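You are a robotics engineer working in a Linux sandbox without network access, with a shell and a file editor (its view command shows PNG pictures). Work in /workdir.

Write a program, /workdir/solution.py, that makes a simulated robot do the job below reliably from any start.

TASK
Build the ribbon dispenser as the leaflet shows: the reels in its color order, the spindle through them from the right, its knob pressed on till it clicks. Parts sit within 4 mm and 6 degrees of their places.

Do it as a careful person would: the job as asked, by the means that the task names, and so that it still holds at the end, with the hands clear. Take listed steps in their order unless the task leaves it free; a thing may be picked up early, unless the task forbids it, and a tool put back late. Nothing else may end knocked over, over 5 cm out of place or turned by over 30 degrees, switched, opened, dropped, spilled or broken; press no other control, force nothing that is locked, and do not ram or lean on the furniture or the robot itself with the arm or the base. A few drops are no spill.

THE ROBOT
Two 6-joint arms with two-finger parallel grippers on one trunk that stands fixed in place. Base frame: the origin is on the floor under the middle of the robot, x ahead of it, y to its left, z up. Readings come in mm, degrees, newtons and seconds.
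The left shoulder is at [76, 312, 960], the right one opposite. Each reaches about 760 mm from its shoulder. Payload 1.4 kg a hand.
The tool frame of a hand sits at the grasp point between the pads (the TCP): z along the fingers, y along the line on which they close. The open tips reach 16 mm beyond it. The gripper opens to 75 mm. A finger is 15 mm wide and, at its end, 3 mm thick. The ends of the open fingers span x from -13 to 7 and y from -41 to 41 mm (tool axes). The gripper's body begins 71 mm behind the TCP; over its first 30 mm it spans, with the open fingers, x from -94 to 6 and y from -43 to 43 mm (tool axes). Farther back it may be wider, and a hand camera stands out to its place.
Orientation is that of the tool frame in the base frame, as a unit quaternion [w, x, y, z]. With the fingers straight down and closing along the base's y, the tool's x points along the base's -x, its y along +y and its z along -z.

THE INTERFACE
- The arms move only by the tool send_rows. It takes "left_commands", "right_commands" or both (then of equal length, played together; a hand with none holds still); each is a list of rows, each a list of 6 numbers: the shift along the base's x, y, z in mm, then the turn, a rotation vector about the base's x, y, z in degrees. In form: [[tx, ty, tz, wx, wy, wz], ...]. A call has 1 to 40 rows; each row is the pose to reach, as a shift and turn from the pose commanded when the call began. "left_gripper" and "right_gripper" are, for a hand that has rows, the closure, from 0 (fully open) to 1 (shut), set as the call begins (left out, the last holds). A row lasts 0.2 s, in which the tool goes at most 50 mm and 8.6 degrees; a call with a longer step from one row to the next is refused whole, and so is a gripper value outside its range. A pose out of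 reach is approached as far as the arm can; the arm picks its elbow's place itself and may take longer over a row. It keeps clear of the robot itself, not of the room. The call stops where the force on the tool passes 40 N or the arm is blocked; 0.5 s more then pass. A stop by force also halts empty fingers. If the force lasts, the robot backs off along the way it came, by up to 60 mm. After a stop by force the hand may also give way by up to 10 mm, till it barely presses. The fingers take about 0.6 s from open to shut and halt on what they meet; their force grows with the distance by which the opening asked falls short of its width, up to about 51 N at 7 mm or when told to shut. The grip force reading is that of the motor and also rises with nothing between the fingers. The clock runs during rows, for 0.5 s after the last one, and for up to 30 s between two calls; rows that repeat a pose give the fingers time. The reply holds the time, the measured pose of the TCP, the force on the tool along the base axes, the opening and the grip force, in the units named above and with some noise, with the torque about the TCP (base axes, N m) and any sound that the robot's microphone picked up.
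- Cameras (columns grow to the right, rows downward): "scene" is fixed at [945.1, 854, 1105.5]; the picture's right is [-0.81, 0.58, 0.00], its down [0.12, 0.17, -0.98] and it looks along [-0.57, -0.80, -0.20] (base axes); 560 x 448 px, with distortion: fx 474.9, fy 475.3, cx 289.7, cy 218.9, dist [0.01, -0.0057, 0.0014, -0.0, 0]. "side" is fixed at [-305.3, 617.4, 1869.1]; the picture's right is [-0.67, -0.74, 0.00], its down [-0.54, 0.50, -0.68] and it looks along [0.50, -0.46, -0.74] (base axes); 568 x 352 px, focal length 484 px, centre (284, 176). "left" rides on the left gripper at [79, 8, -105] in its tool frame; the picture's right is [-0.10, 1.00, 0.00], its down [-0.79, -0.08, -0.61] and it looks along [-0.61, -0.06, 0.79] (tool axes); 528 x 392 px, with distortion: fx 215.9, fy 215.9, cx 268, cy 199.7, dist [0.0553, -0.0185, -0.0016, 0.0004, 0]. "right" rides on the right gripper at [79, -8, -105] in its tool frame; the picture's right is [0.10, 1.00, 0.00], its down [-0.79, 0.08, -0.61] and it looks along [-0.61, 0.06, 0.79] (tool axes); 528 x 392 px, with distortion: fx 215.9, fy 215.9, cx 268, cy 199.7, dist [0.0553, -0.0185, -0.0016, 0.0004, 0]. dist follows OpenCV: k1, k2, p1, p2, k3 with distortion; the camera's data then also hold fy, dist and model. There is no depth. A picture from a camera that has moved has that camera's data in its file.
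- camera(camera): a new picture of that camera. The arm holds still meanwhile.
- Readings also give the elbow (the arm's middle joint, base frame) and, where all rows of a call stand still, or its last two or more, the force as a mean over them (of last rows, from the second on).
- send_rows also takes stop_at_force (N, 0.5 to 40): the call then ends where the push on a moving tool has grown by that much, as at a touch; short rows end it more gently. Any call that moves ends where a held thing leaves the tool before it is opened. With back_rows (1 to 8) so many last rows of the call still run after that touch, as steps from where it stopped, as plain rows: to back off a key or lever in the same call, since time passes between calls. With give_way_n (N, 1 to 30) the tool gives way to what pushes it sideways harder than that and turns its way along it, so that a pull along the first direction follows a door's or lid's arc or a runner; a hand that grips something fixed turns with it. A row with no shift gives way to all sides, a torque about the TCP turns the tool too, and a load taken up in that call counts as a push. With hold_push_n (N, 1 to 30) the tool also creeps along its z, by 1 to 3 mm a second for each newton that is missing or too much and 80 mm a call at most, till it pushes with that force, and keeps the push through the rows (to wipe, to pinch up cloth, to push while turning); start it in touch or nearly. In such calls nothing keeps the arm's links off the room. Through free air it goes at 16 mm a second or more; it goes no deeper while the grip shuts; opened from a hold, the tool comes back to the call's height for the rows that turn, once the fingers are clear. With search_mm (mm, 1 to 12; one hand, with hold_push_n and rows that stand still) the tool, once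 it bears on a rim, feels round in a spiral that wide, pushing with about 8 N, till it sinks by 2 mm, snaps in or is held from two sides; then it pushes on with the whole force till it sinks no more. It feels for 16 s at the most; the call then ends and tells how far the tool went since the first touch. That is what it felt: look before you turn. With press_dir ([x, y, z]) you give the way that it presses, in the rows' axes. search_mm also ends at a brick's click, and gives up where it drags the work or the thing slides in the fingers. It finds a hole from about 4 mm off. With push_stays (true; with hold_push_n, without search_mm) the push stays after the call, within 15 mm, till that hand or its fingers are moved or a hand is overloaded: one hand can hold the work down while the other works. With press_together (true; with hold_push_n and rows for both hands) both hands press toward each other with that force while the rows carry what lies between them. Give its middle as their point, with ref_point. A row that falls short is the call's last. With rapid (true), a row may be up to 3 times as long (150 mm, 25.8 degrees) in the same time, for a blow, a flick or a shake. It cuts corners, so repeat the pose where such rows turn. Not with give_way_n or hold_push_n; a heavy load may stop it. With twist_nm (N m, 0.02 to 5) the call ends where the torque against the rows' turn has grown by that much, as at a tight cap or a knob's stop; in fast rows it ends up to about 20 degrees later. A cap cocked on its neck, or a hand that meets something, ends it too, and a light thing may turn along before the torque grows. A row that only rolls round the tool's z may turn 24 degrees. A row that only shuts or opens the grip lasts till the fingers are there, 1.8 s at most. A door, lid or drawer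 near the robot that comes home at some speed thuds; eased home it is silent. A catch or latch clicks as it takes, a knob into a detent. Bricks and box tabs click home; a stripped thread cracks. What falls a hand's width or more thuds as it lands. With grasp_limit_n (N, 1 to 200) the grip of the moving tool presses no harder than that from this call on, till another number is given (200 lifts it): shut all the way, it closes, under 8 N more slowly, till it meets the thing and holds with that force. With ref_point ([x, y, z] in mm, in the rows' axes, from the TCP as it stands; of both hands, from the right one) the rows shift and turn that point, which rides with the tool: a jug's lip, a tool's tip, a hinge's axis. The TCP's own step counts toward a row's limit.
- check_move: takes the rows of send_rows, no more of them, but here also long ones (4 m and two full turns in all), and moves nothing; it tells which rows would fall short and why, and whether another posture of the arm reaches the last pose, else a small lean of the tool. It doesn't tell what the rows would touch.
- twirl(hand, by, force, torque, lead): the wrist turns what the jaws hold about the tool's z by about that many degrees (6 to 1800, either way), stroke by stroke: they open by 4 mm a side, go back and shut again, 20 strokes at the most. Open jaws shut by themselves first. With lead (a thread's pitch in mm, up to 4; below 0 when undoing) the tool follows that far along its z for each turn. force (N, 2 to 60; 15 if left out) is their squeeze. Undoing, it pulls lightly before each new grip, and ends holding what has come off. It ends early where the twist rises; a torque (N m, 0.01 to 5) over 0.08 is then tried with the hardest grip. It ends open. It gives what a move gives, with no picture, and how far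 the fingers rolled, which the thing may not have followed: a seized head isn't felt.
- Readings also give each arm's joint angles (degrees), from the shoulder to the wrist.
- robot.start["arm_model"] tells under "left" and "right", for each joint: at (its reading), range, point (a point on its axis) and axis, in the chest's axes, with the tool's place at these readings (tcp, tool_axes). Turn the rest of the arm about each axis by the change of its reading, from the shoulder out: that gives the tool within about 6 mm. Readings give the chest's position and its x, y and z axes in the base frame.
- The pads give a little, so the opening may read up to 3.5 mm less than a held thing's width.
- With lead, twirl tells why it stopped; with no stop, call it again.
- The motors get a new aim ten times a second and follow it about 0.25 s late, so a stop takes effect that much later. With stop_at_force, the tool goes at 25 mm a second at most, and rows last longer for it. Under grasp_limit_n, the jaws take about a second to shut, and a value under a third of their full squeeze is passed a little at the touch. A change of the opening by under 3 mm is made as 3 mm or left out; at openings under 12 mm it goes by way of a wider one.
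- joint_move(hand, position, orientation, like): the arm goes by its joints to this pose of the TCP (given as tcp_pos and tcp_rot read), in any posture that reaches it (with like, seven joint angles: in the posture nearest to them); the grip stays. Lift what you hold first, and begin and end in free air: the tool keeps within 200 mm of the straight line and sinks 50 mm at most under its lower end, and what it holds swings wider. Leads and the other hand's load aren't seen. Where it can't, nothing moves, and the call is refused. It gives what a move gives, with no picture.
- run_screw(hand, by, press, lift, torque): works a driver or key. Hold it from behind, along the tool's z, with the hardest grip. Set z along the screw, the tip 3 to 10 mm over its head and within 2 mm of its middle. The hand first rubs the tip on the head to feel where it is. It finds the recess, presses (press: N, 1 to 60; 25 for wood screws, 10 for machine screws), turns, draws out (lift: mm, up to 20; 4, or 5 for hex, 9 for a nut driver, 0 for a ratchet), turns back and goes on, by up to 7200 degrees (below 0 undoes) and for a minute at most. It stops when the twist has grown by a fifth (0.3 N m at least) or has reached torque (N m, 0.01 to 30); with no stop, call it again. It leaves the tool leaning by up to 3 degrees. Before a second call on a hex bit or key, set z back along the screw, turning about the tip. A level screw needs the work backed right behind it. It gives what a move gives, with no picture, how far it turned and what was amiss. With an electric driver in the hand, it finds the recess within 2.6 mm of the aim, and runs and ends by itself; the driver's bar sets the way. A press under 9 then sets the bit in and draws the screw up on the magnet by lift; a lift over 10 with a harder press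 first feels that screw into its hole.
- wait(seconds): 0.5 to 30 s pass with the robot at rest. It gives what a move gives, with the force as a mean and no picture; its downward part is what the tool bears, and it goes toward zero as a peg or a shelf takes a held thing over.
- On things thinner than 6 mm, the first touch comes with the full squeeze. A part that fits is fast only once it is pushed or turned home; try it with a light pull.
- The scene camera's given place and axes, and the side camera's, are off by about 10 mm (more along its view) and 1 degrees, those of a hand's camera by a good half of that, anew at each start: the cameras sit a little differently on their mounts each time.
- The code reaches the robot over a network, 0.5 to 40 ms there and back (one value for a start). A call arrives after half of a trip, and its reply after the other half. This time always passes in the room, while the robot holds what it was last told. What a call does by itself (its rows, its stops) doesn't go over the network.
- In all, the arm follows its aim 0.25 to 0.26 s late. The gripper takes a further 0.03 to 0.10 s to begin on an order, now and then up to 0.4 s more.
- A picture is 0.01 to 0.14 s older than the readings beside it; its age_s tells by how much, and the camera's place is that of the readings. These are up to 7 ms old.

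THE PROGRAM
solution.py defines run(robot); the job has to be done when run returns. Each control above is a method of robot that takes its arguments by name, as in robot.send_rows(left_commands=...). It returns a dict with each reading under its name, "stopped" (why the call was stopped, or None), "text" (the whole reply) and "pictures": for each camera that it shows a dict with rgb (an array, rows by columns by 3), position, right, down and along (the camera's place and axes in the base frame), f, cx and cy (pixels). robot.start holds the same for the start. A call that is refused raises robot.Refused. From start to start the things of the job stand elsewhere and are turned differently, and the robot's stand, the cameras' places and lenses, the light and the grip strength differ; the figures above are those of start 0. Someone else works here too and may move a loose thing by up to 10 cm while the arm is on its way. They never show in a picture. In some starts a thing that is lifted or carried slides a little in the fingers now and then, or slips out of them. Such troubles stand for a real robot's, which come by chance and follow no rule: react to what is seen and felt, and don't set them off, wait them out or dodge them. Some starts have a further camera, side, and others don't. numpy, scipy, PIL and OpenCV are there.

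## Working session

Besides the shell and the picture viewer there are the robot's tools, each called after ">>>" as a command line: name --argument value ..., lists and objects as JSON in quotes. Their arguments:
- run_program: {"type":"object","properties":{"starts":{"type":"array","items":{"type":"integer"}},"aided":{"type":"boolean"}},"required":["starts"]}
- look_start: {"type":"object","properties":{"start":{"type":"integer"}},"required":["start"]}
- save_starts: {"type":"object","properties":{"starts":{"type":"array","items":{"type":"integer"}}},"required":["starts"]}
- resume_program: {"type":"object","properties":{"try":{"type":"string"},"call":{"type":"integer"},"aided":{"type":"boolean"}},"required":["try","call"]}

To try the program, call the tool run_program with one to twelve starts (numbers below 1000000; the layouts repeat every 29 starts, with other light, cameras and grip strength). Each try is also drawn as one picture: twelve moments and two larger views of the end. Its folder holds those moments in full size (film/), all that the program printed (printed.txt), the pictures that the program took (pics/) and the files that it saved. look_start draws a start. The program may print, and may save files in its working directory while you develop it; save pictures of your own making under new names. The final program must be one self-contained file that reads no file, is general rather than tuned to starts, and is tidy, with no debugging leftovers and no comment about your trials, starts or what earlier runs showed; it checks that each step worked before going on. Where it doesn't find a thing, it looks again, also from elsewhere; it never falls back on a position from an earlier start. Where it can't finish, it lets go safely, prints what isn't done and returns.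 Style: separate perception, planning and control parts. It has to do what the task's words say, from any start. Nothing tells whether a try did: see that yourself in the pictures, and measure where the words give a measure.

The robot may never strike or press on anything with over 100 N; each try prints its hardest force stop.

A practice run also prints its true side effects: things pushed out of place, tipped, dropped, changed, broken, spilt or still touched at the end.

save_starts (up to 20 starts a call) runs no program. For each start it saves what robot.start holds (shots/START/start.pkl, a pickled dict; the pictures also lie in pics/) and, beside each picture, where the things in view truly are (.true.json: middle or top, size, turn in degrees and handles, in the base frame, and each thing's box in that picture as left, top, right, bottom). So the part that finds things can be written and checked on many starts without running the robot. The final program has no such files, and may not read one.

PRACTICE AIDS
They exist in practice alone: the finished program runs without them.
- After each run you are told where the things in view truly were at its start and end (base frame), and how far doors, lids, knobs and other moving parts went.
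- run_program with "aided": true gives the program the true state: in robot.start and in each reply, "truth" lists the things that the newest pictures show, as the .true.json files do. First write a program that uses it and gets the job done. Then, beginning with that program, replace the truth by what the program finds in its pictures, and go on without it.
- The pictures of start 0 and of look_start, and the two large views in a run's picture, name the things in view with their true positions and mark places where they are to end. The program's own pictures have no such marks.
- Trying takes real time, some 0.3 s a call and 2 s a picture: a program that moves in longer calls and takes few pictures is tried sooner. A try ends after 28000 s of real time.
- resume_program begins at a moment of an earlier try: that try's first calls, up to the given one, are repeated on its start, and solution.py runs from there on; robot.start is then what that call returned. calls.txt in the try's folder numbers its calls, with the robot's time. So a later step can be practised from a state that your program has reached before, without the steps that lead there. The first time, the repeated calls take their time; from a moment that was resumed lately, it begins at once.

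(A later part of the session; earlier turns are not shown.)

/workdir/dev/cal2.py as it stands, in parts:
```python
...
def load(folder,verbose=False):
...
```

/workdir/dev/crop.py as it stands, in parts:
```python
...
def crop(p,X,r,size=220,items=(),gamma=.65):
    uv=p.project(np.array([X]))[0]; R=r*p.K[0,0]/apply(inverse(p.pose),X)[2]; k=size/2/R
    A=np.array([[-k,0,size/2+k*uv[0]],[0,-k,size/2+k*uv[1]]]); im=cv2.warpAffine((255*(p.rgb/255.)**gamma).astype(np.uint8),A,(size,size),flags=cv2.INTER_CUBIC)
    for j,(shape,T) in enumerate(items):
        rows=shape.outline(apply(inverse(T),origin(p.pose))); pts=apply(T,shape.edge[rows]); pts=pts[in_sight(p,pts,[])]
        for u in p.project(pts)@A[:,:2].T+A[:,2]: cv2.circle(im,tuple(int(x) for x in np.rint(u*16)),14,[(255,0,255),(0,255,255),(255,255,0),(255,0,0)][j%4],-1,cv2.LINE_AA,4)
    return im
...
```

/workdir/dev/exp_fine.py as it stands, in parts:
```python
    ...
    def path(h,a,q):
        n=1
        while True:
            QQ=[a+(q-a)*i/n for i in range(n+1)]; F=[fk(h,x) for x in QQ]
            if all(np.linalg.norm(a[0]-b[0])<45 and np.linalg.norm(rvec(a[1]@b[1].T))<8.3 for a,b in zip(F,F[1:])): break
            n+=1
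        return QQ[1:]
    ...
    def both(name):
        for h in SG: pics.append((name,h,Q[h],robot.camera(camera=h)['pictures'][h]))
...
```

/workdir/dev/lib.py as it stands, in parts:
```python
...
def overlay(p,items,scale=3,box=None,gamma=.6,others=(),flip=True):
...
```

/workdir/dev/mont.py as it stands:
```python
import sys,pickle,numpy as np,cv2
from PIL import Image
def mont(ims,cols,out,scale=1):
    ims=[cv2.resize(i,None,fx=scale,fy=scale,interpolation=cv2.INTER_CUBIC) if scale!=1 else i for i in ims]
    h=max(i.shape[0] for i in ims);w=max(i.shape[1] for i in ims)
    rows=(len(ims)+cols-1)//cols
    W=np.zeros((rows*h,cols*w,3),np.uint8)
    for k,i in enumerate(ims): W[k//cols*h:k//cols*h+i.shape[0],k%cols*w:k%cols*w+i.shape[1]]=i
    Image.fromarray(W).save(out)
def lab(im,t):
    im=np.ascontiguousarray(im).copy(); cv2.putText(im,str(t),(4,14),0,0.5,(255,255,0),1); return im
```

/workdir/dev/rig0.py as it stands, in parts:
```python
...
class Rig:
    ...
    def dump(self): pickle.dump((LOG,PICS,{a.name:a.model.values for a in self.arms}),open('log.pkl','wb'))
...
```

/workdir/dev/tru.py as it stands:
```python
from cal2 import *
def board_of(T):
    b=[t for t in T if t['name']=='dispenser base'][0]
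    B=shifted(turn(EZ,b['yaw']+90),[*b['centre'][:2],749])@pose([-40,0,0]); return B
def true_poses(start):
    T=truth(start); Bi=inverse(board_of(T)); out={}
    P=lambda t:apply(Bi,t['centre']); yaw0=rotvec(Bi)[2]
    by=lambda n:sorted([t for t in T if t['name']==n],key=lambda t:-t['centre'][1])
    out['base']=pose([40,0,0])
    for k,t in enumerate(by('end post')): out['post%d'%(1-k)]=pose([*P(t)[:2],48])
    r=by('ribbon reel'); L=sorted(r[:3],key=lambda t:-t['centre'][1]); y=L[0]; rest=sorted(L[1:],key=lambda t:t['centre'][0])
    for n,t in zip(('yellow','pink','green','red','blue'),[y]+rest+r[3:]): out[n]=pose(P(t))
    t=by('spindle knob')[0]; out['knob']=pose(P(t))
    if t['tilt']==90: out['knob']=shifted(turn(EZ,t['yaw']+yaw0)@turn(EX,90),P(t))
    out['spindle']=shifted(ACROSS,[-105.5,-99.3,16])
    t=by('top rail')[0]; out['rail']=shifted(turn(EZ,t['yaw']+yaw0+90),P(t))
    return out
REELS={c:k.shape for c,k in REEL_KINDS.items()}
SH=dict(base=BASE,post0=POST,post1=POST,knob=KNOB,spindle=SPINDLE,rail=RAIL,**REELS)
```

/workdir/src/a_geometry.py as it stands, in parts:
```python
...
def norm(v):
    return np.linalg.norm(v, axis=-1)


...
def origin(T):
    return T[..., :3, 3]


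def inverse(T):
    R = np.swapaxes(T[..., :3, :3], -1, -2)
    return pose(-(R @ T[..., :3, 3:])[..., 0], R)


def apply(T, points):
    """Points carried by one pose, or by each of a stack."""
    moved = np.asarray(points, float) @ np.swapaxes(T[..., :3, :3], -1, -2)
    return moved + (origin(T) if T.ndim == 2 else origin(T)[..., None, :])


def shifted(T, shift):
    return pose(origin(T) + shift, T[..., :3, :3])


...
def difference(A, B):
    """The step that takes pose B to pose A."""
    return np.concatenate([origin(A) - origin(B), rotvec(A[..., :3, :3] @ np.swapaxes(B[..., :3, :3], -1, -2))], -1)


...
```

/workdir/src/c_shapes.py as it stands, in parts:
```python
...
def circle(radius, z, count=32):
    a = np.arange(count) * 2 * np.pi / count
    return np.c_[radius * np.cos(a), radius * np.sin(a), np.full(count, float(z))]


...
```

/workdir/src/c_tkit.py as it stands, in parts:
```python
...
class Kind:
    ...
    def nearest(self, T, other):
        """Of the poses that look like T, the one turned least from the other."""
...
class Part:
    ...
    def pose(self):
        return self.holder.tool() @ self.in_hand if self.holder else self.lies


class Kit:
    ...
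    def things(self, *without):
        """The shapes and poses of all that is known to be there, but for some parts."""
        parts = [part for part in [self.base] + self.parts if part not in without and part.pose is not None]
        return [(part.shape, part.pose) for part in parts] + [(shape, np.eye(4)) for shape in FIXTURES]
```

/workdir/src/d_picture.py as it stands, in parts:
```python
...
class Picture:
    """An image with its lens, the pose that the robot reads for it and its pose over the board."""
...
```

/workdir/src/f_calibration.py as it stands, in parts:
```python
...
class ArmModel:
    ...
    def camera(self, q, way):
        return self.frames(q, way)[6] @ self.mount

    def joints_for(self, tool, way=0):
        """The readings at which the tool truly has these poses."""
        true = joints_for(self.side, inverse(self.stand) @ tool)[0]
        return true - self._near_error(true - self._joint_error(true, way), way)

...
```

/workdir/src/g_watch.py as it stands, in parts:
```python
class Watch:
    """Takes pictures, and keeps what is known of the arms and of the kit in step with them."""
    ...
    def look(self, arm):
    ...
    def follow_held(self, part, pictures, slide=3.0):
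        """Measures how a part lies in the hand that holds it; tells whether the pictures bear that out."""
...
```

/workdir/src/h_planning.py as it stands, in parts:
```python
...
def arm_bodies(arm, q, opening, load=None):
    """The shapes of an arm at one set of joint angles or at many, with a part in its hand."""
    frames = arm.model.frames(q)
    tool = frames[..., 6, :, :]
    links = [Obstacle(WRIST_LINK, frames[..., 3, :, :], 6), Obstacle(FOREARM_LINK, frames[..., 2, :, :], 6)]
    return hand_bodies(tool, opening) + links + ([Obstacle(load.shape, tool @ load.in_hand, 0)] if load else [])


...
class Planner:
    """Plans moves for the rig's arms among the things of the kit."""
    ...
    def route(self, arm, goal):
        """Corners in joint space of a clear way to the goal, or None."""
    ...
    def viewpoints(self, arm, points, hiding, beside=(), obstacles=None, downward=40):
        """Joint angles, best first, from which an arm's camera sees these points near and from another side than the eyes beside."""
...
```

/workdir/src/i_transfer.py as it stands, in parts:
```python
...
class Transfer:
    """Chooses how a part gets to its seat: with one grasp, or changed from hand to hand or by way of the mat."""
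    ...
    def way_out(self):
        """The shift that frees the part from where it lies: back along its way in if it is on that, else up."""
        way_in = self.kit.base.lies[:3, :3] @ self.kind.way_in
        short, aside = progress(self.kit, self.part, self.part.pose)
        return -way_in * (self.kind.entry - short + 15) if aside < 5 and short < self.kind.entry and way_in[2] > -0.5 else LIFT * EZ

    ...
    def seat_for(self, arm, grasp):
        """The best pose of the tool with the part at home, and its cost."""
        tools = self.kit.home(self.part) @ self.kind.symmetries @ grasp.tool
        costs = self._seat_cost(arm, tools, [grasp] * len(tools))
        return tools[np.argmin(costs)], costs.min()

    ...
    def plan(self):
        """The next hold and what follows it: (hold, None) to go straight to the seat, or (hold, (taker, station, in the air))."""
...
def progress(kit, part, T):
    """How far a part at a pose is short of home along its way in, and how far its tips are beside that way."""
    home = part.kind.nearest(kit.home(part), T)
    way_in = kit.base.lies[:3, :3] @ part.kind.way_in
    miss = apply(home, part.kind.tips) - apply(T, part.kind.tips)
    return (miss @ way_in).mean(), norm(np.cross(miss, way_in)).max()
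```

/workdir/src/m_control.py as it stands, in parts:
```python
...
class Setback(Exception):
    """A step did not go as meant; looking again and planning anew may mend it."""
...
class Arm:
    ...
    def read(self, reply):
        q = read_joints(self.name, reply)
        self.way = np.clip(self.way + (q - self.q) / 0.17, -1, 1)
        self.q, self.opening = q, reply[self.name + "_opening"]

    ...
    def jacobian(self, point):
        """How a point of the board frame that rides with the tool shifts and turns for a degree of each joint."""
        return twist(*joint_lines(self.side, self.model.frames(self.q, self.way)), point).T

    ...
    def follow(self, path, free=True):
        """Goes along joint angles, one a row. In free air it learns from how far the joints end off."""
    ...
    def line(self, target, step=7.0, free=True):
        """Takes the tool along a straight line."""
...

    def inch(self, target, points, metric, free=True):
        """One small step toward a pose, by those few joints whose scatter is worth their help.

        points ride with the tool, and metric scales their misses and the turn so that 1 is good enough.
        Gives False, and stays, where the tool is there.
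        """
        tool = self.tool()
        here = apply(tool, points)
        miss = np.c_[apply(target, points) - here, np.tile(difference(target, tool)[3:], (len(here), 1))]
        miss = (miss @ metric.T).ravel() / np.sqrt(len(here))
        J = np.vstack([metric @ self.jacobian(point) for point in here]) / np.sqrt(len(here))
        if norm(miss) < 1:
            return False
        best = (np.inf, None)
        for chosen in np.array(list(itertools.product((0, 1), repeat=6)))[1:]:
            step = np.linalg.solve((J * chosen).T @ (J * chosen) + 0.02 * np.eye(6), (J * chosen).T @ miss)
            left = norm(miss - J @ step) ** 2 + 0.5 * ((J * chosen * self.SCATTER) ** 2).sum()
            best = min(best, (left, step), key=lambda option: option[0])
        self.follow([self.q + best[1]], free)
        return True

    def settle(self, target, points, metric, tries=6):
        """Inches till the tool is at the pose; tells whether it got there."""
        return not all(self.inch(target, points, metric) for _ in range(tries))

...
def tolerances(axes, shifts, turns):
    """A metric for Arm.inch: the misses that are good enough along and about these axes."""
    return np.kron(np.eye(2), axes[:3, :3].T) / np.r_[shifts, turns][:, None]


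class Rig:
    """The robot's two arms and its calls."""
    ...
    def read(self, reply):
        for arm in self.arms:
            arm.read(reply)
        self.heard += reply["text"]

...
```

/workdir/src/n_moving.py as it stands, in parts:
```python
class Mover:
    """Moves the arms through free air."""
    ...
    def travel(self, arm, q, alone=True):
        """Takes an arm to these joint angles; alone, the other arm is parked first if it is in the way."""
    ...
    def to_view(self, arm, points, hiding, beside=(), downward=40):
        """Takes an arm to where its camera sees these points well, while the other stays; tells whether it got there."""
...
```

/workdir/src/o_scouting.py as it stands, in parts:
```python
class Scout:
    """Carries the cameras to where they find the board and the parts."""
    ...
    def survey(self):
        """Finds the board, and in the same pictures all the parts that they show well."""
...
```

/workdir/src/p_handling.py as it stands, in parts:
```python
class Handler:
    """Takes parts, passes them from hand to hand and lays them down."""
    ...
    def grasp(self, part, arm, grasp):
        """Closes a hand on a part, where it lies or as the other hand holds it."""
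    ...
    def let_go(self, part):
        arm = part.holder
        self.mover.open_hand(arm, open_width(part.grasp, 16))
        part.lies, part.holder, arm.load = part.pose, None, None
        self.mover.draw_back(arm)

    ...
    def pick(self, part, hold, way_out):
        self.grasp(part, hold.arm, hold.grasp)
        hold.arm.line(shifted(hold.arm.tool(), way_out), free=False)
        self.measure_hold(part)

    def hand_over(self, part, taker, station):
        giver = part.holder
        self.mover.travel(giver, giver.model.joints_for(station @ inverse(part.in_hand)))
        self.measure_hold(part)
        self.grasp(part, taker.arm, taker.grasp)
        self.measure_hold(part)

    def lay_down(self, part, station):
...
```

```bash
cd /workdir; cat > src/q_seating.py <<'EOF'
class Seater:
    """Puts a held part into its seat, watched by both hand cameras."""

    HOVER = 3.5

    def __init__(self, handler):
        self.handler, self.mover, self.watch, self.planner = handler, handler.mover, handler.watch, handler.planner
        self.rig, self.kit = handler.rig, handler.kit

    def goal(self, part, short):
        """The tool's pose with the part on its way in, so far short of home."""
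        home = part.kind.nearest(self.kit.home(part), part.pose)
        return shifted(home, -short * self.kit.base.lies[:3, :3] @ part.kind.way_in) @ inverse(part.in_hand)

    def measure(self, part, arms):
        pictures = [self.watch.look(arm) for arm in arms]
        if not self.watch.follow(self.kit.base, pictures):
            self.kit.base.doubtful = True
            raise Setback("the base is not where it was")
        if not self.watch.follow_held(part, pictures):
            raise Setback(f"the {part.name} is not seen in the hand")

    def align(self, part, eyes, short):
        """Brings the part onto its way in, until new pictures show it there."""
        arm = part.holder
        for _ in range(4):
            target = self.goal(part, short)
            if norm(difference(target, arm.tool()) * [1, 1, 1, 2, 2, 2]) > 8:
                arm.line(target)
            tips, metric = apply(part.in_hand, part.kind.tips), tolerances(self.kit.base.lies, *part.kind.aim)
            arm.settle(target, tips, metric)
            self.measure(part, eyes)
            if arm.miss(self.goal(part, short), apply(part.in_hand, part.kind.tips), metric) < 1.3:
                return

    def come_near(self, part):
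        """Carries the part to before its seat, and the other hand's camera to where it sees both. Gives the arms that look."""
        arm, kind = part.holder, part.kind
        other = self.rig.other(arm)
        tool, _ = Transfer(self.planner, part).seat_for(arm, part.grasp._replace(tool=inverse(part.in_hand)))
        way_in = self.kit.base.lies[:3, :3] @ kind.way_in
        self.mover.travel(arm, arm.model.joints_for(shifted(tool, -way_in * (kind.entry + kind.lead))))
        self.measure(part, [arm])
        arm.line(self.goal(part, kind.entry + 10))
        tips = apply(part.pose, kind.tips)
        points = np.vstack([tip + 10 * way_in + circle(10, 4, 6) for tip in tips])
        hiding = self.kit.things(part) + [body[:2] for body in arm_bodies(arm, arm.q, arm.opening)]
        eyes = [arm] + [other] * self.mover.to_view(other, points, hiding, [origin(arm.tool() @ arm.model.mount)], 35)
        self.measure(part, eyes)
        return eyes

    def enter(self, part, eyes):
        """Finds the way in; where the part lands on a rim it is drawn back and aimed anew."""
        arm, kind = part.holder, part.kind
        for _ in range(6):
            self.align(part, eyes, kind.entry + self.HOVER)
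            arm.line(self.goal(part, kind.entry - 7), step=4, free=False)
            if progress(self.kit, part, part.pose)[0] < kind.entry - 3.5:
                return
            arm.line(self.goal(part, kind.entry + self.HOVER), free=False)
        raise Setback(f"the {part.name} does not find its way in")

    def seat(self, part):
        arm = part.holder
        eyes = self.come_near(part)
        self.enter(part, eyes)
        arm.line(self.goal(part, -1), step=4, free=False)
        self.handler.let_go(part)
        self.check(part, eyes)

    def check(self, part, eyes):
        pictures = [self.watch.look(arm) for arm in eyes]
        self.watch.follow(self.kit.base, pictures)
        part.doubtful = not self.watch.follow(part, pictures)
        short, aside = progress(self.kit, part, part.lies)
        part.seated = not part.doubtful and abs(short) < 2.5 and aside < 3
        if not part.seated:
            raise Setback(f"the {part.name} is {short:.0f} mm short of its seat and {aside:.0f} mm beside it")
EOF
cat > src/r_building.py <<'EOF'
class Builder:
    """Goes through the leaflet's steps."""

    def __init__(self, robot):
        self.rig, self.kit = Rig(robot), Kit()
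        self.planner, self.watch = Planner(self.rig, self.kit), Watch(self.rig, self.kit)
        self.mover = Mover(self.planner)
        self.scout, self.handler = Scout(self.mover, self.watch), Handler(self.mover, self.watch)
        self.seater = Seater(self.handler)

    def bring(self, part):
        """Takes the part, changes the hold until one suits its seat, and seats it."""
        for _ in range(4):
            transfer = Transfer(self.planner, part)
            hold, change, _ = transfer.plan()
            if not part.holder:
                self.handler.pick(part, hold, transfer.way_out())
            if change is None:
                return self.seater.seat(part)
            taker, station, in_air = change
            if in_air:
                self.handler.hand_over(part, taker, station)
            else:
                self.handler.lay_down(part, station)
        raise Setback(f"the {part.name} comes no nearer its seat")
EOF
python3 - <<'EOF'
p='/workdir/src/m_control.py'; s=open(p).read()
old=s[s.index("    def inch(self"):s.index("        best = (np.inf, None)")]
new='''    def _misses(self, target, points, metric):
        """The scaled misses of points that ride with the tool, and how each joint changes them."""
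        tool = self.tool()
        here = apply(tool, points)
        miss = np.c_[apply(target, points) - here, np.tile(difference(target, tool)[3:], (len(here), 1))]
        scale = metric / np.sqrt(len(here))
        return (miss @ scale.T).ravel(), np.vstack([scale @ self.jacobian(point) for point in here])

    def miss(self, target, points, metric):
        return norm(self._misses(target, points, metric)[0])

    def inch(self, target, points, metric, free=True):
        """One small step toward a pose, by those few joints whose scatter is worth their help.

        points ride with the tool, and metric scales their misses and the turn so that 1 is good enough.
        Gives False, and stays, where the tool is there.
        """
        miss, J = self._misses(target, points, metric)
        if norm(miss) < 1:
            return False
'''
s=s.replace(old,new); open(p,'w').write(s)
EOF
cat > dev/drive.py <<'EOF'
"""Development harness: logs, pickles state, keeps pictures with overlays."""
import lib
from lib import *
from tru import board_of
import traceback,functools
LOG=[]
class Counting:
    def __init__(s,robot): s._r=robot; s.n=0; s.last=robot.start; s.truth=robot.start.get('truth'); s.texts=[]
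    def __getattr__(s,k):
        v=getattr(s._r,k)
        if k in('start','Refused') or not callable(v): return v
        def f(**kw):
            s.n+=1; r=v(**kw)
            if 't' in r: s.last=r
            if r.get('truth'): s.truth=r['truth']
            tx=r.get('text','')
            odd=[l for l in tx.split('\n') if l and not l.startswith(('t:','left_','right_','chest','Picture','picture'))]
            if odd and k!='camera': print('   [%d] %s'%(s.n,' | '.join(odd)[:260]))
            return r
        return f
def state(b):
    return dict(n=b.rig.robot.n,arms=[{k:v for k,v in vars(a).items() if k not in('rig','load')} for a in b.rig.arms],
        parts=[dict({k:v for k,v in vars(p).items() if k not in('kind','shape','holder')},holder=p.holder.name if p.holder else None) for p in [b.kit.base]+b.kit.parts])
def save(b,name): pickle.dump(state(b),open(f'state_{name}.pkl','wb')); print('== saved',name,'call',b.rig.robot.n,'t %.0f'%b.rig.robot.last['t'],'real %.0f'%(time.time()-T0),flush=True)
def restore(b,path):
    s=pickle.load(open(path,'rb')) if isinstance(path,str) else path
    if hasattr(b.rig,'robot'): b.rig.robot.n=s['n']
    for a,d in zip(b.rig.arms,s['arms']): vars(a).update(d); a.load=None
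    for p,d in zip([b.kit.base]+b.kit.parts,s['parts']):
        vars(p).update(d); p.holder={a.name:a for a in b.rig.arms}.get(d['holder'])
        if p.holder: p.holder.load=p
def f1(v): return '['+' '.join('%.1f'%x for x in np.ravel(v))+']'
def wrap(cls,name,after=None,before=None):
    old=getattr(cls,name)
    @functools.wraps(old)
    def new(self,*a,**k):
        pre=before(self,*a,**k) if before else None
        r=old(self,*a,**k)
        if after: after(self,r,pre,*a,**k)
        return r
    setattr(cls,name,new)
def desc(T):
    z=T[:3,2]; return 'yaw%.0f tilt%.0f'%(np.degrees(np.arctan2(z[1],z[0])),np.degrees(np.arccos(np.clip(-z[2],-1,1))))
def rel(kit,part):
    home=part.kind.nearest(kit.home(part),part.pose); d=difference(part.pose,home); R=kit.base.lies[:3,:3].T
    return 'tips '+f1((apply(part.pose,part.kind.tips)-apply(home,part.kind.tips))@R.T)+' turn '+f1(R@d[3:])
T0=time.time()
def instrument(level=1):
    def looked(w,p,pre,arm):
        LOG.append(dict(n=w.rig.robot.n,arm=arm.name,pose=p.pose,located=p.located,fit=p.grid_fit,state=state(types.SimpleNamespace(rig=w.rig,kit=w.kit)) if 0 else None,
           tool=arm.tool(),opening=arm.opening,parts={q.name:q.pose for q in [w.kit.base]+w.kit.parts},K=p.K,dist=p.dist,rgb=p.rgb,read=p.read_pose,q=arm.q,way=arm.way,hands=[(SHAPE_ID.get(id(s)),T) for s,T in p.hands],spread=p.spread))
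        if level>1 or not p.located: print('   [%d] look %s %s'%(w.rig.robot.n,arm.name,'model off '+f1(difference(p.pose,pre)) if p.located else 'NOT located %d %.2f'%p.grid_fit))
    wrap(Watch,'look',looked,lambda w,arm:arm.model.camera(arm.q,arm.way))
    def upd(w,r,pre,part,pictures,*a,**k):
        if part.pose is not None:
            for e in LOG[-len(pictures):]: e['parts'][part.name]=part.pose
        d=difference(part.pose,pre) if pre is not None and part.pose is not None else None
        if level>1 or not r or d is None or norm(d)>2.5: print('   [%d] %s%s %s'%(w.rig.robot.n,part.name,' held' if part.holder else '','NOT SURE' if not r else 'moved '+f1(d) if d is not None else 'at '+f1(origin(part.pose))))
    for n in('follow','follow_held','search'): wrap(Watch,n,upd,lambda w,part,*a,**k:part.pose)
    def planned(t,r,pre):
        hold,ch,cost=r[:3]; print('[%d] PLAN %s: %s w%d %s'%(t.planner.rig.robot.n,t.part.name,hold.arm.name,hold.grasp.width,desc(t.part.pose@hold.grasp.tool)),'direct' if not ch else ('air' if ch[2] else 'mat')+' to %s w%d at %s'%(ch[0].arm.name,ch[0].grasp.width,f1(origin(ch[1]))),'cost %.1f  %.1fs'%(cost,time.time()-pre))
    wrap(Transfer,'plan',planned,lambda t:time.time())
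    wrap(Seater,'measure',lambda s,r,pre,part,arms:print('   [%d] measured'%s.rig.robot.n,rel(s.kit,part),'(was %s)'%pre),lambda s,part,arms:rel(s.kit,part))
    def lined(arm,r,pre,target,*a,**k):
        if arm.load and not k.get('free',True) and B and norm(origin(arm.load.pose)-origin(B[0].kit.home(arm.load)))<arm.load.kind.entry+30: print('   [%d] line ->'%arm.rig.robot.n,rel(B[0].kit,arm.load),'F',f1(arm.rig.robot.last[arm.name+'_contact_force']))
    wrap(Arm,'line',lined)
    wrap(Handler,'grasp',lambda h,r,pre,part,arm,g:print('   [%d] grasped, opening %.1f'%(h.rig.robot.n,arm.opening)))
    def checked(s,r,pre,part,eyes): print('[%d] SEATED %s'%(s.rig.robot.n,part.name),rel(s.kit,part),'base',f1(difference(s.kit.base.lies,pose([40,0,0]))[[0,1,5]]))
    wrap(Seater,'check',checked)
import types
B=[]
SHAPES=dict(f1=FINGERS[1],f2=FINGERS[-1],palm=PALM,cam=CAMERA_HOUSING,wrist=WRIST_LINK,fore=FOREARM_LINK); SHAPE_ID={id(v):k for k,v in SHAPES.items()}
def start(robot,resume=None,level=1):
    instrument(level); b=Builder(Counting(robot)); B.append(b)
    if resume: restore(b,resume)
    return b
def finish():
    pickle.dump(LOG,open('log.pkl','wb')); print('calls',B[0].rig.robot.n,'pictures',len(LOG),'real %.0f'%(time.time()-T0))
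def guarded(f):
    def run(robot):
        try: f(robot)
        except Exception: traceback.print_exc(file=sys.stdout)
        finally: finish()
    return run
EOF
cat > solution.py <<'EOF'
import sys
sys.path.insert(0,'/workdir/dev')
from drive import *
@guarded
def run(robot):
    b=start(robot,level=2)
    b.scout.survey(); save(b,'survey')
    for k,part in enumerate(b.kit.parts[:3]):
        b.bring(part); save(b,str(k))
EOF
python3 -c "import solution"
```

```text
(no output)
```

>>> run_program --starts '[5]' --aided true

```text
start 5: the program ran to its end; ended at 328 s after 218 calls; force stops 0; side effects: none; picture: runs/015_start5/film.png
truly, at the start (base frame, mm): dispenser base middle [455.0, 10.0, 771.0], turned -90.0 degrees; end post middle [505.0, 210.0, 799.0], turned -90.0 degrees; end post middle [505.0, 290.0, 799.0], turned -90.0 degrees; ribbon reel middle [403.0, -187.0, 760.0], turned 33.0 degrees; ribbon reel middle [341.0, 388.0, 760.0], turned -65.0 degrees; ribbon reel middle [398.0, -378.0, 760.0], turned 34.0 degrees; ribbon reel middle [299.0, 225.0, 760.0], turned 7.0 degrees; ribbon reel middle [410.0, 260.0, 760.0], turned -122.0 degrees; reel spindle middle [309.0, 5.0, 765.0], turned -180.0 degrees; top rail middle [586.0, -310.0, 758.0], turned -172.0 degrees; spindle knob middle [278.0, -223.0, 759.0], turned -18.0 degrees; ribbon dispenser board middle [415.0, 10.0, 752.0], turned -90.0 degrees
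truly, at the end (base frame, mm): dispenser base middle [455.0, 10.0, 771.0], turned -90.0 degrees; end post middle [455.0, -72.0, 805.0], turned -89.0 degrees; end post middle [394.0, 92.0, 787.0], turned -90.0 degrees; ribbon reel middle [403.0, -187.0, 760.0], turned 33.0 degrees; ribbon reel middle [341.0, 388.0, 760.0], turned -65.0 degrees; ribbon reel middle [398.0, -378.0, 760.0], turned 34.0 degrees; ribbon reel middle [299.0, 225.0, 760.0], turned 7.0 degrees; ribbon reel middle [410.0, 260.0, 760.0], turned -122.0 degrees; reel spindle middle [309.0, 5.0, 765.0], turned -180.0 degrees; top rail middle [586.0, -310.0, 758.0], turned -172.0 degrees; spindle knob middle [278.0, -223.0, 759.0], turned -18.0 degrees; ribbon dispenser board middle [415.0, 10.0, 752.0], turned -90.0 degrees; ribbon dispenser leaflet middle [735.0, 37.0, 873.0], turned -97.0 degrees
ool's z of: [150.0, -90.0]
   [205] look left model off [-0.2 -0.5 0.2 0.1 0.1 0.1]
   [205] base moved [0.2 -0.1 -0.3 0.1 0.3 0.1]
   [205] left post held moved [-1.2 -1.0 -0.2 -2.2 0.2 -1.3]
   [205] measured tips [-1.7 -3.4 20.8 -1.7 -3.5 20.7] turn [-0.8 0.0 -0.2] (was tips [0.2 -0.8 20.8 0.2 -0.4 20.9] turn [1.4 -0.1 0.9])
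   [206] left joints allow a turn about the tool's z of: [150.0, -90.0]
   [207] left joints allow a turn about the tool's z of: [150.0, -90.0]
   [208] left joints allow a turn about the tool's z of: [150.0, -90.0]
   [209] left joints allow a turn about the tool's z of: [150.0, -90.0]
   [210] left joints allow a turn about the tool's z of: [150.0, -90.0]
   [211] left joints allow a turn about the tool's z of: [150.0, -90.0]
   [212] look left model off [0.7 0.7 -0.2 -0.0 -0.0 0.2]
   [212] base moved [0.1 0.1 -0.2 0.1 0.1 0.1]
   [212] left post held moved [3.9 -0.1 0.5 0.6 -0.6 -0.2]
   [212] measured tips [4.8 0.9 21.4 4.8 1.1 22.0] turn [0.4 -1.3 0.3] (was tips [-0.4 -0.4 21.3 -0.4 -0.2 21.5] turn [-0.0 -0.5 0.4])
   [213] left joints allow a turn about the tool's z of: [150.0, -90.0]
   [213] line -> tips [1.0 0.5 10.2 1.0 0.6 10.3] turn [0.2 -0.2 0.2] F [-0.4 -0.5 1.1]
   [214] left joints allow a turn about the tool's z of: [150.0, -90.0]
   [214] line -> tips [1.4 0.8 8.9 1.4 0.7 9.1] turn [0.3 -0.4 -0.3] F [-4.5 1.1 7.4]
   [215] left joints allow a turn about the tool's z of: [150.0, -90.0]
   [216] left joints allow a turn about the tool's z of: [150.0, -90.0]
   [217] left joints allow a turn about the tool's z of: [150.0, -90.0]
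   [218] look left model off [-0.5 1.0 -0.4 -0.2 -0.2 -0.1]
   [218] base moved [-3.0 1.4 5.5 2.4 -3.3 2.6]
   [218] left post NOT SURE
Traceback (most recent call last):
  File "/workdir/dev/drive.py", line 81, in run
    try: f(robot)
         ~^^^^^^^
  File "solution.py", line 9, in run
    b.bring(part); save(b,str(k))
    ~~~~~~~^^^^^^
  File "/workdir/src/r_building.py", line 19, in bring
    return self.seater.seat(part)
           ~~~~~~~~~~~~~~~~^^^^^^
  File "/workdir/src/q_seating.py", line 69, in seat
    self.check(part, eyes)
    ~~~~~~~~~~^^^^^^^^^^^^
  File "/workdir/dev/drive.py", line 38, in new
    r=old(self,*a,**k)
  File "/workdir/src/q_seating.py", line 78, in check
    raise Setback(f"the {part.name} is {short:.0f} mm short of its seat and {aside:.0f} mm beside it")
lib.Setback: the left post is 0 mm short of its seat and 8 mm beside it
calls 218 pictures 44 real 278
```

```bash
cd /workdir; sed -i "s/'chest','Picture','picture'/'chest','Picture','picture','left joints allow','right joints allow'/" dev/drive.py; grep -v "joints allow" runs/015_start5/printed.txt | cut -c1-190 | sed 's/^ *//' | head -150
```

```text
[40] base at [40.3 0.1 0.0]
[40] top rail at [170.4 -320.0 8.3]
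[40] right post at [89.5 200.3 48.0]
[40] left post at [89.6 280.1 48.0]
[40] red reel at [-12.2 -197.1 11.0]
[40] yellow reel at [-74.0 378.0 11.0]
[40] blue reel at [-17.1 -388.0 11.0]
[40] pink reel at [-115.8 215.2 11.0]
[40] green reel at [-5.1 250.1 11.0]
[40] spindle at [-105.7 -100.7 15.2]
[40] knob at [-137.1 -232.9 10.0]
== saved survey call 40 t 79 real 60
[40] PLAN right post: left w12 yaw-0 tilt30 direct cost 0.0  0.1s
[43] look left model off [0.1 -1.1 -0.3 0.1 0.1 -0.0]
[43] right post moved [-0.5 -0.3 0.0 0.0 -0.0 -0.2]
[45] look left model off [-0.2 -0.0 -0.1 -0.0 0.2 -0.0]
[45] right post moved [0.6 0.1 -0.0 0.0 0.0 0.5]
[46] grasped, opening 11.5
[48] look left model off [0.0 0.3 -0.2 0.1 -0.1 -0.0]
[48] right post held moved [-2.3 -0.3 0.4 0.5 1.2 -1.2]
[50] look left model off [0.9 0.7 0.4 -0.1 0.0 -0.2]
[50] base moved [0.1 0.1 -0.0 0.0 0.1 -0.1]
[50] right post held moved [-0.5 -0.5 1.1 -0.2 -1.9 -0.9]
[50] measured tips [1.5 1.7 39.6 1.4 1.4 40.3] turn [0.1 -1.5 -0.6] (was tips [-0.4 1.9 38.6 -0.4 2.0 38.4] turn [0.3 0.4 0.3])
[53] look left model off [-0.5 -0.6 -0.1 0.0 -0.1 -0.0]
[54] look right model off [-0.4 1.2 0.5 -0.2 0.1 0.1]
[54] base moved [0.1 -0.2 0.1 -0.0 -0.0 -0.1]
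[54] right post held moved [3.3 0.2 -1.6 0.1 0.9 0.9]
[54] measured tips [1.3 -0.2 22.3 1.3 0.2 21.8] turn [0.5 1.1 0.8] (was tips [-1.0 0.1 23.8 -1.0 0.0 23.6] turn [0.3 0.3 -0.2])
[61] look left model off [0.1 0.1 -0.3 -0.0 -0.0 -0.0]
[62] look right model off [-0.0 0.1 -0.1 0.0 -0.0 -0.0]
[62] base moved [-0.1 0.2 -0.0 -0.0 0.0 0.0]
[62] right post held moved [-0.2 -0.1 0.0 -0.2 0.1 0.4]
[62] measured tips [-1.6 1.2 20.8 -1.6 1.5 20.0] turn [0.5 1.7 0.8] (was tips [-1.6 1.6 20.8 -1.6 1.8 20.1] turn [0.7 1.6 0.5])
[69] look left model off [-0.4 -0.6 0.4 0.0 0.0 0.2]
[70] look right model off [0.1 0.0 0.0 -0.0 -0.0 0.0]
[70] base moved [-0.2 0.1 0.0 0.0 -0.0 0.1]
[70] right post held moved [-0.1 -0.1 -0.7 -0.3 0.8 -0.3]
[70] measured tips [-1.9 0.4 18.4 -1.9 0.1 17.4] turn [0.2 2.2 -0.6] (was tips [-0.9 0.9 18.6 -0.9 0.7 18.0] turn [0.5 1.4 -0.4])
[77] look left model off [0.3 0.5 0.4 -0.0 0.1 -0.2]
[78] look right model off [0.0 -0.1 0.1 -0.0 -0.0 -0.0]
[78] base moved [0.3 0.2 -0.0 -0.0 0.0 -0.1]
[78] right post held moved [0.3 0.1 0.7 0.1 -0.9 0.0]
[78] measured tips [0.7 0.1 21.6 0.7 0.5 21.2] turn [-0.2 0.9 0.7] (was tips [-0.2 -0.0 20.8 -0.2 0.4 20.0] turn [-0.3 1.7 0.9])
[85] look left model off [0.4 -0.0 -0.6 0.1 -0.0 0.0]
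[86] look right model off [0.0 0.0 0.1 -0.0 -0.0 -0.0]
[86] base moved [-0.1 -0.2 -0.0 -0.0 -0.0 0.0]
[86] right post held moved [-0.1 0.0 -0.2 -0.2 0.1 0.3]
[86] measured tips [0.4 0.6 19.7 0.4 1.0 19.3] turn [-0.1 1.0 1.0] (was tips [0.1 0.3 20.5 0.1 0.6 20.0] turn [-0.0 1.0 0.6])
[87] line -> tips [1.1 2.4 15.6 1.1 2.4 15.8] turn [0.3 -0.3 0.0] F [0.1 -1.0 2.2]
[88] line -> tips [0.0 1.1 15.4 0.0 1.1 15.3] turn [0.2 0.2 -0.1] F [-2.0 1.9 -1.5]
[95] look left model off [-1.0 -0.1 -0.7 -0.1 -0.1 -0.1]
[96] look right model off [0.0 0.0 0.0 -0.0 0.0 0.0]
[96] base moved [-0.2 -0.4 -0.1 0.1 -0.0 0.1]
[96] right post held moved [-0.0 -0.1 -0.2 -0.1 0.3 0.0]
[96] measured tips [-0.7 0.2 16.9 -0.7 -0.2 16.7] turn [-0.0 0.3 -0.8] (was tips [0.3 0.5 17.2 0.3 0.3 17.2] turn [0.2 0.1 -0.7])
[102] look left model off [-0.0 -0.4 1.1 0.1 0.1 0.1]
[103] look right model off [0.1 0.0 0.1 0.0 -0.0 0.0]
[103] base moved [0.0 0.4 0.1 0.0 -0.0 0.1]
[103] right post held moved [0.4 -0.1 0.1 0.0 -0.4 -0.3]
[103] measured tips [0.4 -0.1 21.3 0.4 -0.1 21.5] turn [-0.4 -0.3 0.0] (was tips [-0.0 0.1 20.6 -0.0 0.3 20.6] turn [-0.5 -0.1 0.3])
[104] line -> tips [-1.1 1.4 15.8 -1.1 1.4 15.9] turn [-0.1 -0.1 -0.0] F [-3.1 4.6 0.5]
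[105] line -> tips [0.2 0.1 16.5 0.2 0.1 16.5] turn [-0.0 -0.1 0.0] F [0.1 1.4 -2.0]
[109] look left model off [0.1 -0.1 -0.1 0.0 -0.0 -0.0]
[110] look right model off [0.0 -0.0 -0.1 0.0 -0.0 0.0]
[110] base moved [0.1 -0.1 -0.0 -0.0 0.0 -0.1]
[110] right post held moved [-0.2 0.2 0.0 0.1 0.1 0.3]
[110] measured tips [-0.2 0.6 19.3 -0.2 0.2 19.3] turn [0.3 -0.0 -1.0] (was tips [-0.0 0.4 19.3 -0.0 -0.2 19.4] turn [0.2 -0.0 -1.3])
[111] line -> tips [-0.3 0.1 7.5 -0.3 0.1 7.4] turn [0.1 0.1 -0.0] F [1.2 -0.7 -0.4]
[112] line -> tips [-0.3 -0.0 0.9 -0.3 -0.0 0.9] turn [-0.1 -0.1 0.0] F [0.4 0.5 0.6]
[116] look left model off [0.9 0.8 -0.8 -0.1 -0.0 0.1]
[117] look right model off [-0.3 -0.0 -0.1 0.0 0.0 -0.0]
[117] base moved [-0.1 0.0 -0.0 0.0 -0.0 0.1]
[117] right post moved [0.1 -0.3 -0.8 -0.5 -0.0 -0.3]
[117] SEATED right post tips [-0.1 -0.8 0.5 -0.1 -1.0 0.6] turn [-0.6 -0.1 -0.4] base [0.2 0.1 -0.0]
== saved 0 call 117 t 196 real 152
[117] PLAN left post: left w12 yaw-0 tilt30 direct cost 0.0  0.1s
[120] look left model off [0.0 -0.4 0.1 0.1 0.1 0.0]
[120] left post moved [-2.1 -0.3 -1.2 -0.1 3.8 -0.3]
[122] look left model off [-0.1 -0.1 -0.1 0.0 -0.1 -0.0]
[122] left post moved [-5.8 0.9 1.7 1.1 1.5 -0.3]
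[126] grasped, opening 11.5
[128] look left model off [-0.2 0.1 0.1 -0.1 0.1 0.0]
[128] left post held moved [1.0 -0.1 0.0 0.3 -0.4 -0.1]
[130] look left model off [-0.2 -0.6 -0.3 0.0 -0.0 -0.1]
[130] base moved [0.0 -0.1 -0.0 -0.0 0.0 0.0]
[130] left post held moved [1.1 0.3 0.2 0.3 -0.7 0.8]
[130] measured tips [0.7 0.8 41.5 0.7 1.2 41.9] turn [0.6 -0.7 0.9] (was tips [-0.8 1.1 41.8 -0.8 1.2 41.8] turn [0.2 -0.0 0.2])
[132] look left model off [0.1 0.0 -0.4 0.1 -0.1 0.1]
[132] base moved [-0.0 -0.2 -0.0 0.0 0.0 0.1]
[132] left post held moved [1.9 0.0 0.4 -0.4 -2.4 0.6]
[132] measured tips [2.4 0.4 24.6 2.4 0.7 25.6] turn [-0.0 -2.2 0.6] (was tips [-1.9 0.4 25.1 -1.9 0.4 25.0] turn [0.3 0.3 0.0])
[139] look left model off [0.4 0.3 0.2 -0.0 0.1 0.1]
[139] base moved [0.0 -0.0 0.0 0.0 0.0 -0.0]
[139] left post held moved [-2.3 0.3 -0.1 0.4 2.2 0.3]
[139] measured tips [-4.2 1.0 20.5 -4.2 1.3 20.2] turn [0.5 0.8 0.5] (was tips [-0.2 -0.1 20.2 -0.2 -0.1 20.9] turn [0.1 -1.5 0.0])
[141] look left model off [-0.1 -0.1 0.1 -0.0 -0.0 0.0]
[141] base moved [-0.0 0.3 -0.0 0.0 -0.0 0.0]
[141] left post held moved [-2.5 0.4 0.2 0.6 1.5 -0.2]
[141] measured tips [-3.9 0.7 20.1 -3.9 0.4 19.4] turn [1.2 1.6 -0.6] (was tips [-0.2 0.1 19.4 -0.2 -0.0 19.4] turn [0.6 0.1 -0.3])
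[148] look left model off [-0.1 -0.4 0.3 -0.0 -0.0 0.0]
[148] base moved [0.0 -0.2 -0.0 -0.0 -0.0 -0.0]
[148] left post held moved [-0.0 0.4 -0.4 1.1 4.5 0.2]
[148] measured tips [-3.5 0.8 19.6 -3.6 0.8 17.2] turn [2.1 5.4 -0.1] (was tips [0.4 -0.2 18.5 0.4 -0.3 18.1] turn [1.1 0.9 -0.3])
[152] look left model off [-0.1 -0.4 -0.5 0.0 0.0 -0.1]
[152] base moved [1.4 -0.3 1.9 -0.3 -3.1 -0.2]
[152] left post held moved [1.6 -0.2 1.3 -1.8 -6.9 0.8]
[152] measured tips [6.6 -1.9 17.0 6.5 -1.4 18.6] turn [-1.9 -3.5 1.1] (was tips [-0.1 0.4 18.6 -0.1 0.4 18.5] turn [-0.5 0.3 0.2])
[153] line -> tips [5.5 -1.4 15.5 5.5 -1.4 16.0] turn [-0.4 -1.2 0.1] F [-1.1 1.3 2.2]
[154] line -> tips [-0.8 0.4 19.8 -0.8 0.5 19.8] turn [-0.2 -0.0 0.1] F [-1.0 -0.2 -0.4]
[157] look left model off [-0.1 0.3 0.1 -0.0 -0.0 -0.1]
[157] base moved [-1.4 0.4 -1.9 0.3 3.1 0.2]
[157] left post held moved [2.2 -0.3 -0.2 -0.2 -1.0 -0.1]
[157] measured tips [3.2 -0.8 21.7 3.1 -0.9 23.6] turn [-0.8 -4.3 -0.2] (was tips [-0.1 -0.3 21.2 -0.1 -0.3 21.3] turn [-0.3 -0.2 0.1])
[161] look left model off [0.2 0.7 -0.2 -0.1 -0.0 0.1]
[161] base moved [-0.0 -0.0 0.0 0.0 -0.0 0.0]
[161] left post held moved [-1.9 -0.4 -0.3 0.2 1.9 -1.4]
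[161] measured tips [-2.9 1.1 19.1 -2.9 0.9 18.2] turn [0.2 1.9 -0.3] (was tips [0.2 0.2 19.1 0.2 0.7 19.1] turn [0.0 0.0 1.0])
[168] look left model off [0.2 -0.4 0.0 0.0 0.0 0.0]
[168] base moved [-0.0 0.0 -0.0 -0.0 0.0 0.0]
[168] left post held moved [-2.4 0.4 0.0 0.9 2.1 -0.2]
[168] measured tips [-3.9 0.8 20.5 -4.0 0.5 18.9] turn [0.9 3.4 -0.8] (was tips [0.0 0.0 19.9 0.0 -0.2 19.3] turn [0.0 1.4 -0.6])
[175] look left model off [-0.1 -0.6 0.1 0.1 0.1 0.0]
[175] base moved [-0.0 -0.2 -0.0 -0.0 0.0 -0.0]
[175] left post held moved [-1.5 0.3 -0.1 0.8 5.3 -0.1]
[175] measured tips [-5.1 0.9 21.6 -5.4 0.8 18.0] turn [1.6 8.0 -0.3] (was tips [0.9 0.1 20.1 0.9 0.0 18.9] turn [0.7 2.6 -0.2])
[176] line -> tips [-3.3 3.7 14.3 -3.3 3.9 14.1] turn [0.2 0.5 0.4] F [-3.1 1.0 3.2]
[177] line -> tips [-0.6 0.9 19.9 -0.6 1.0 19.7] turn [0.0 0.3 0.1] F [-0.2 0.0 -1.1]
[179] look left model off [-0.5 -0.7 0.2 0.1 -0.0 -0.1]
[179] base moved [1.6 -0.3 1.4 -0.4 -2.9 -0.3]
[179] left post held moved [-0.8 0.1 0.1 1.1 5.5 -0.5]
[179] measured tips [-6.9 0.8 21.8 -7.2 0.9 17.9] turn [1.4 8.7 0.1] (was tips [-0.4 0.4 19.8 -0.4 0.6 19.7] turn [-0.1 0.3 0.4])
[186] look left model off [0.7 -0.3 0.1 0.2 0.2 0.3]
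[186] base moved [0.8 -0.0 1.4 0.1 -1.4 0.2]
[186] left post held moved [2.2 -1.1 -0.5 -2.5 1.7 -0.3]
[186] measured tips [0.6 -2.6 18.6 0.6 -2.3 17.1] turn [-2.6 3.3 0.7] (was tips [-0.5 -0.2 20.0 -0.5 0.1 20.0] turn [-0.1 0.0 0.8])
[189] look left model off [-0.2 0.3 -0.1 -0.0 -0.0 -0.1]
[189] base moved [-2.0 0.3 -2.8 0.3 4.2 0.2]
[189] left post held moved [3.0 0.2 1.1 1.2 -0.7 0.9]
[189] measured tips [4.2 1.1 21.7 4.1 1.0 24.1] turn [1.4 -5.2 -0.2] (was tips [0.1 0.1 19.3 0.1 -0.2 19.4] turn [0.5 -0.2 -0.7])
[192] look left model off [-0.1 0.0 -0.2 -0.0 -0.1 -0.0]
[192] base moved [1.9 -0.4 2.0 -0.5 -3.7 -0.5]
[192] left post held moved [-1.4 0.7 -0.3 0.7 -2.9 0.2]
[192] measured tips [-0.6 1.0 18.8 -0.6 1.1 18.7] turn [1.5 0.3 0.2] (was tips [-0.4 -0.3 20.2 -0.4 -0.5 20.4] turn [0.3 -0.4 -0.5])
[193] line -> tips [3.0 -0.2 13.3 3.0 -0.1 13.6] turn [0.1 -0.6 0.2] F [0.3 0.4 1.8]
[194] line -> tips [0.6 -0.4 21.5 0.6 -0.2 21.6] turn [-0.1 -0.1 0.3] F [0.3 -0.8 -0.7]
[196] look left model off [0.5 0.0 0.2 0.0 0.0 0.1]
[196] base moved [-0.4 0.2 1.4 0.2 -1.0 0.3]
[196] left post held moved [1.3 -0.8 -0.1 -2.5 0.4 -0.4]
[196] measured tips [2.2 -2.7 18.6 2.2 -2.7 17.9] turn [-2.7 1.5 0.0] (was tips [-0.3 -0.2 19.9 -0.3 -0.0 19.9] turn [-0.0 0.1 0.3])
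```

```bash
cd /workdir; cat > dev/see.py <<'EOF'
"""usage: see.py run part r call call ... : crops round a part with the fitted outlines"""
from drive import *
from crop import crop
KIT=Kit(); BY={p.name:p for p in [KIT.base]+KIT.parts}
def folder(run): return sorted(glob.glob(f'/workdir/runs/{run}*'))[0]
def entries(run): return {e['n']:e for e in pickle.load(open(folder(run)+'/log.pkl','rb'))}
def picture(e):
    R=e['read']; K=e['K']; p=Picture(dict(rgb=e['rgb'],position=R[:3,3],right=R[:3,0],down=R[:3,1],along=R[:3,2],f=K[0,0],fy=K[1,1],cx=K[0,2],cy=K[1,2],dist=e['dist']))
    p.pose,p.located,p.spread=e['pose'],e['located'],e['spread']; p.hands=[(SHAPES[k],T) for k,T in e['hands']]; return p
def name_of(s): return [n for n in BY if n.startswith(s)][0]
if __name__=='__main__':
    E=entries(sys.argv[1]); names=[name_of(s) for s in sys.argv[2].split(',')]; r=float(sys.argv[3]); ims=[]; size=int(os.environ.get('S',300))
    for n in sys.argv[4:]:
        e=E[int(n)]; p=picture(e); T=e['parts'][names[0]]
        items=[(BY[k].shape,e['parts'][k]) for k in names if e['parts'][k] is not None]*(not os.environ.get('RAW'))+(p.hands[:2] if os.environ.get('F') else [])
        at=apply(T,eval(os.environ.get('AT','[0,0,0]')))
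        ims.append(lab(crop(p,at,r,size,items) if r else overlay(p,items,1),n))
    mont(ims,int(os.environ.get('C',4)),'/workdir/view/a.png')
EOF
F=1 python3 dev/see.py 015 left,base 85 120 122 128 130 139 152 179 218
```

```text
(no output)
```

View /workdir/view/a.png

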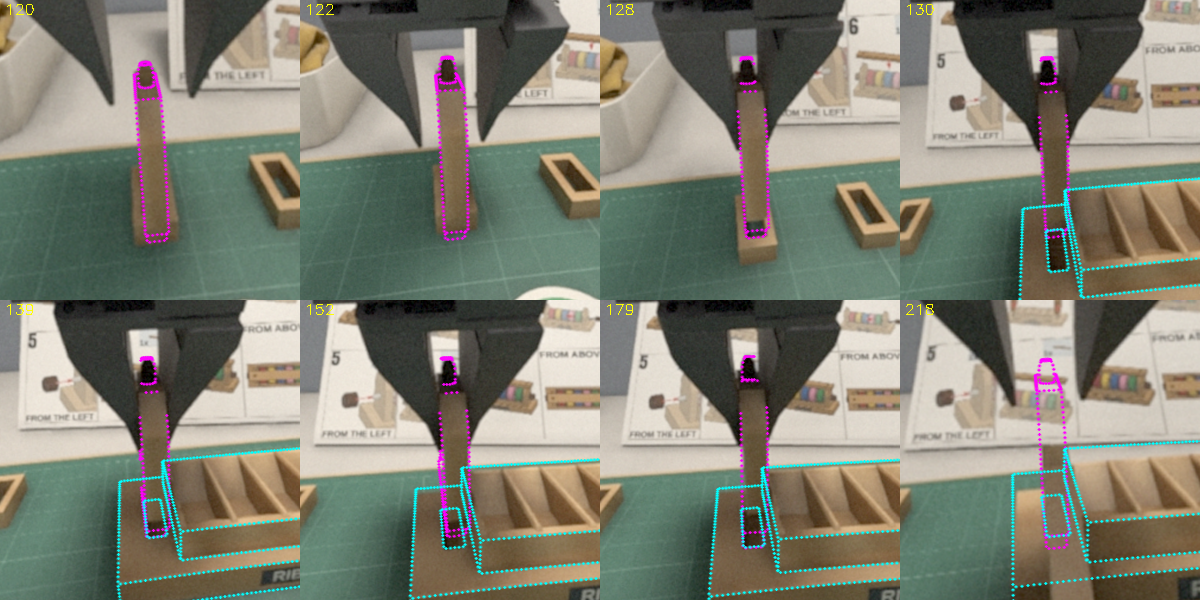

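```bash
cd /workdir; cat > dev/off.py <<'EOF'
from see import *
class NoRobot:
    def __init__(s): s.start=pickle.load(open('/workdir/shots/0/start.pkl','rb')); s.n=0
def offline(run,name,n=None):
    b=Builder(NoRobot()); restore(b,folder(run)+f'/state_{name}.pkl')
    if n:
        E=entries(run)
        for k in sorted(E):
            if k<=n:
                a=[a for a in b.rig.arms if a.name==E[k]['arm']][0]; a.q,a.way,a.opening=E[k]['q'],E[k]['way'],E[k]['opening']
        for p in [b.kit.base]+b.kit.parts: p.lies=E[n]['parts'][p.name]
    return b
def hold(b,part,arm): part.in_hand=inverse(arm.tool())@part.lies; part.holder=arm; arm.load=part
EOF
cat > dev/t2.py <<'EOF'
from off import *
b=offline('015','0',132); L,R=b.rig.arms; part=b.kit.posts[1]; hold(b,part,L)
print(R.q,L.q)
tips=apply(part.pose,part.kind.tips); points=np.vstack([tip-10*EZ+circle(10,4,6) for tip in tips])
hiding=b.kit.things(part)+[body[:2] for body in arm_bodies(L,L.q,L.opening)]
t=time.time(); qs=list(itertools.islice(b.planner.viewpoints(R,points,hiding,[origin(L.tool()@L.model.mount)],downward=35),6)); print(len(qs),time.time()-t)
for q in qs:
    t=time.time(); print(q,origin(R.model.camera(q,0)),b.planner.route(R,q) is not None,time.time()-t)
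EOF
python3 dev/t2.py
```

```text
[  5.37  35.12  99.23  36.94  38.68 -72.65] [ 31.93  27.15 103.73  20.41 105.51  28.4 ]
0 0.3131215572357178
```

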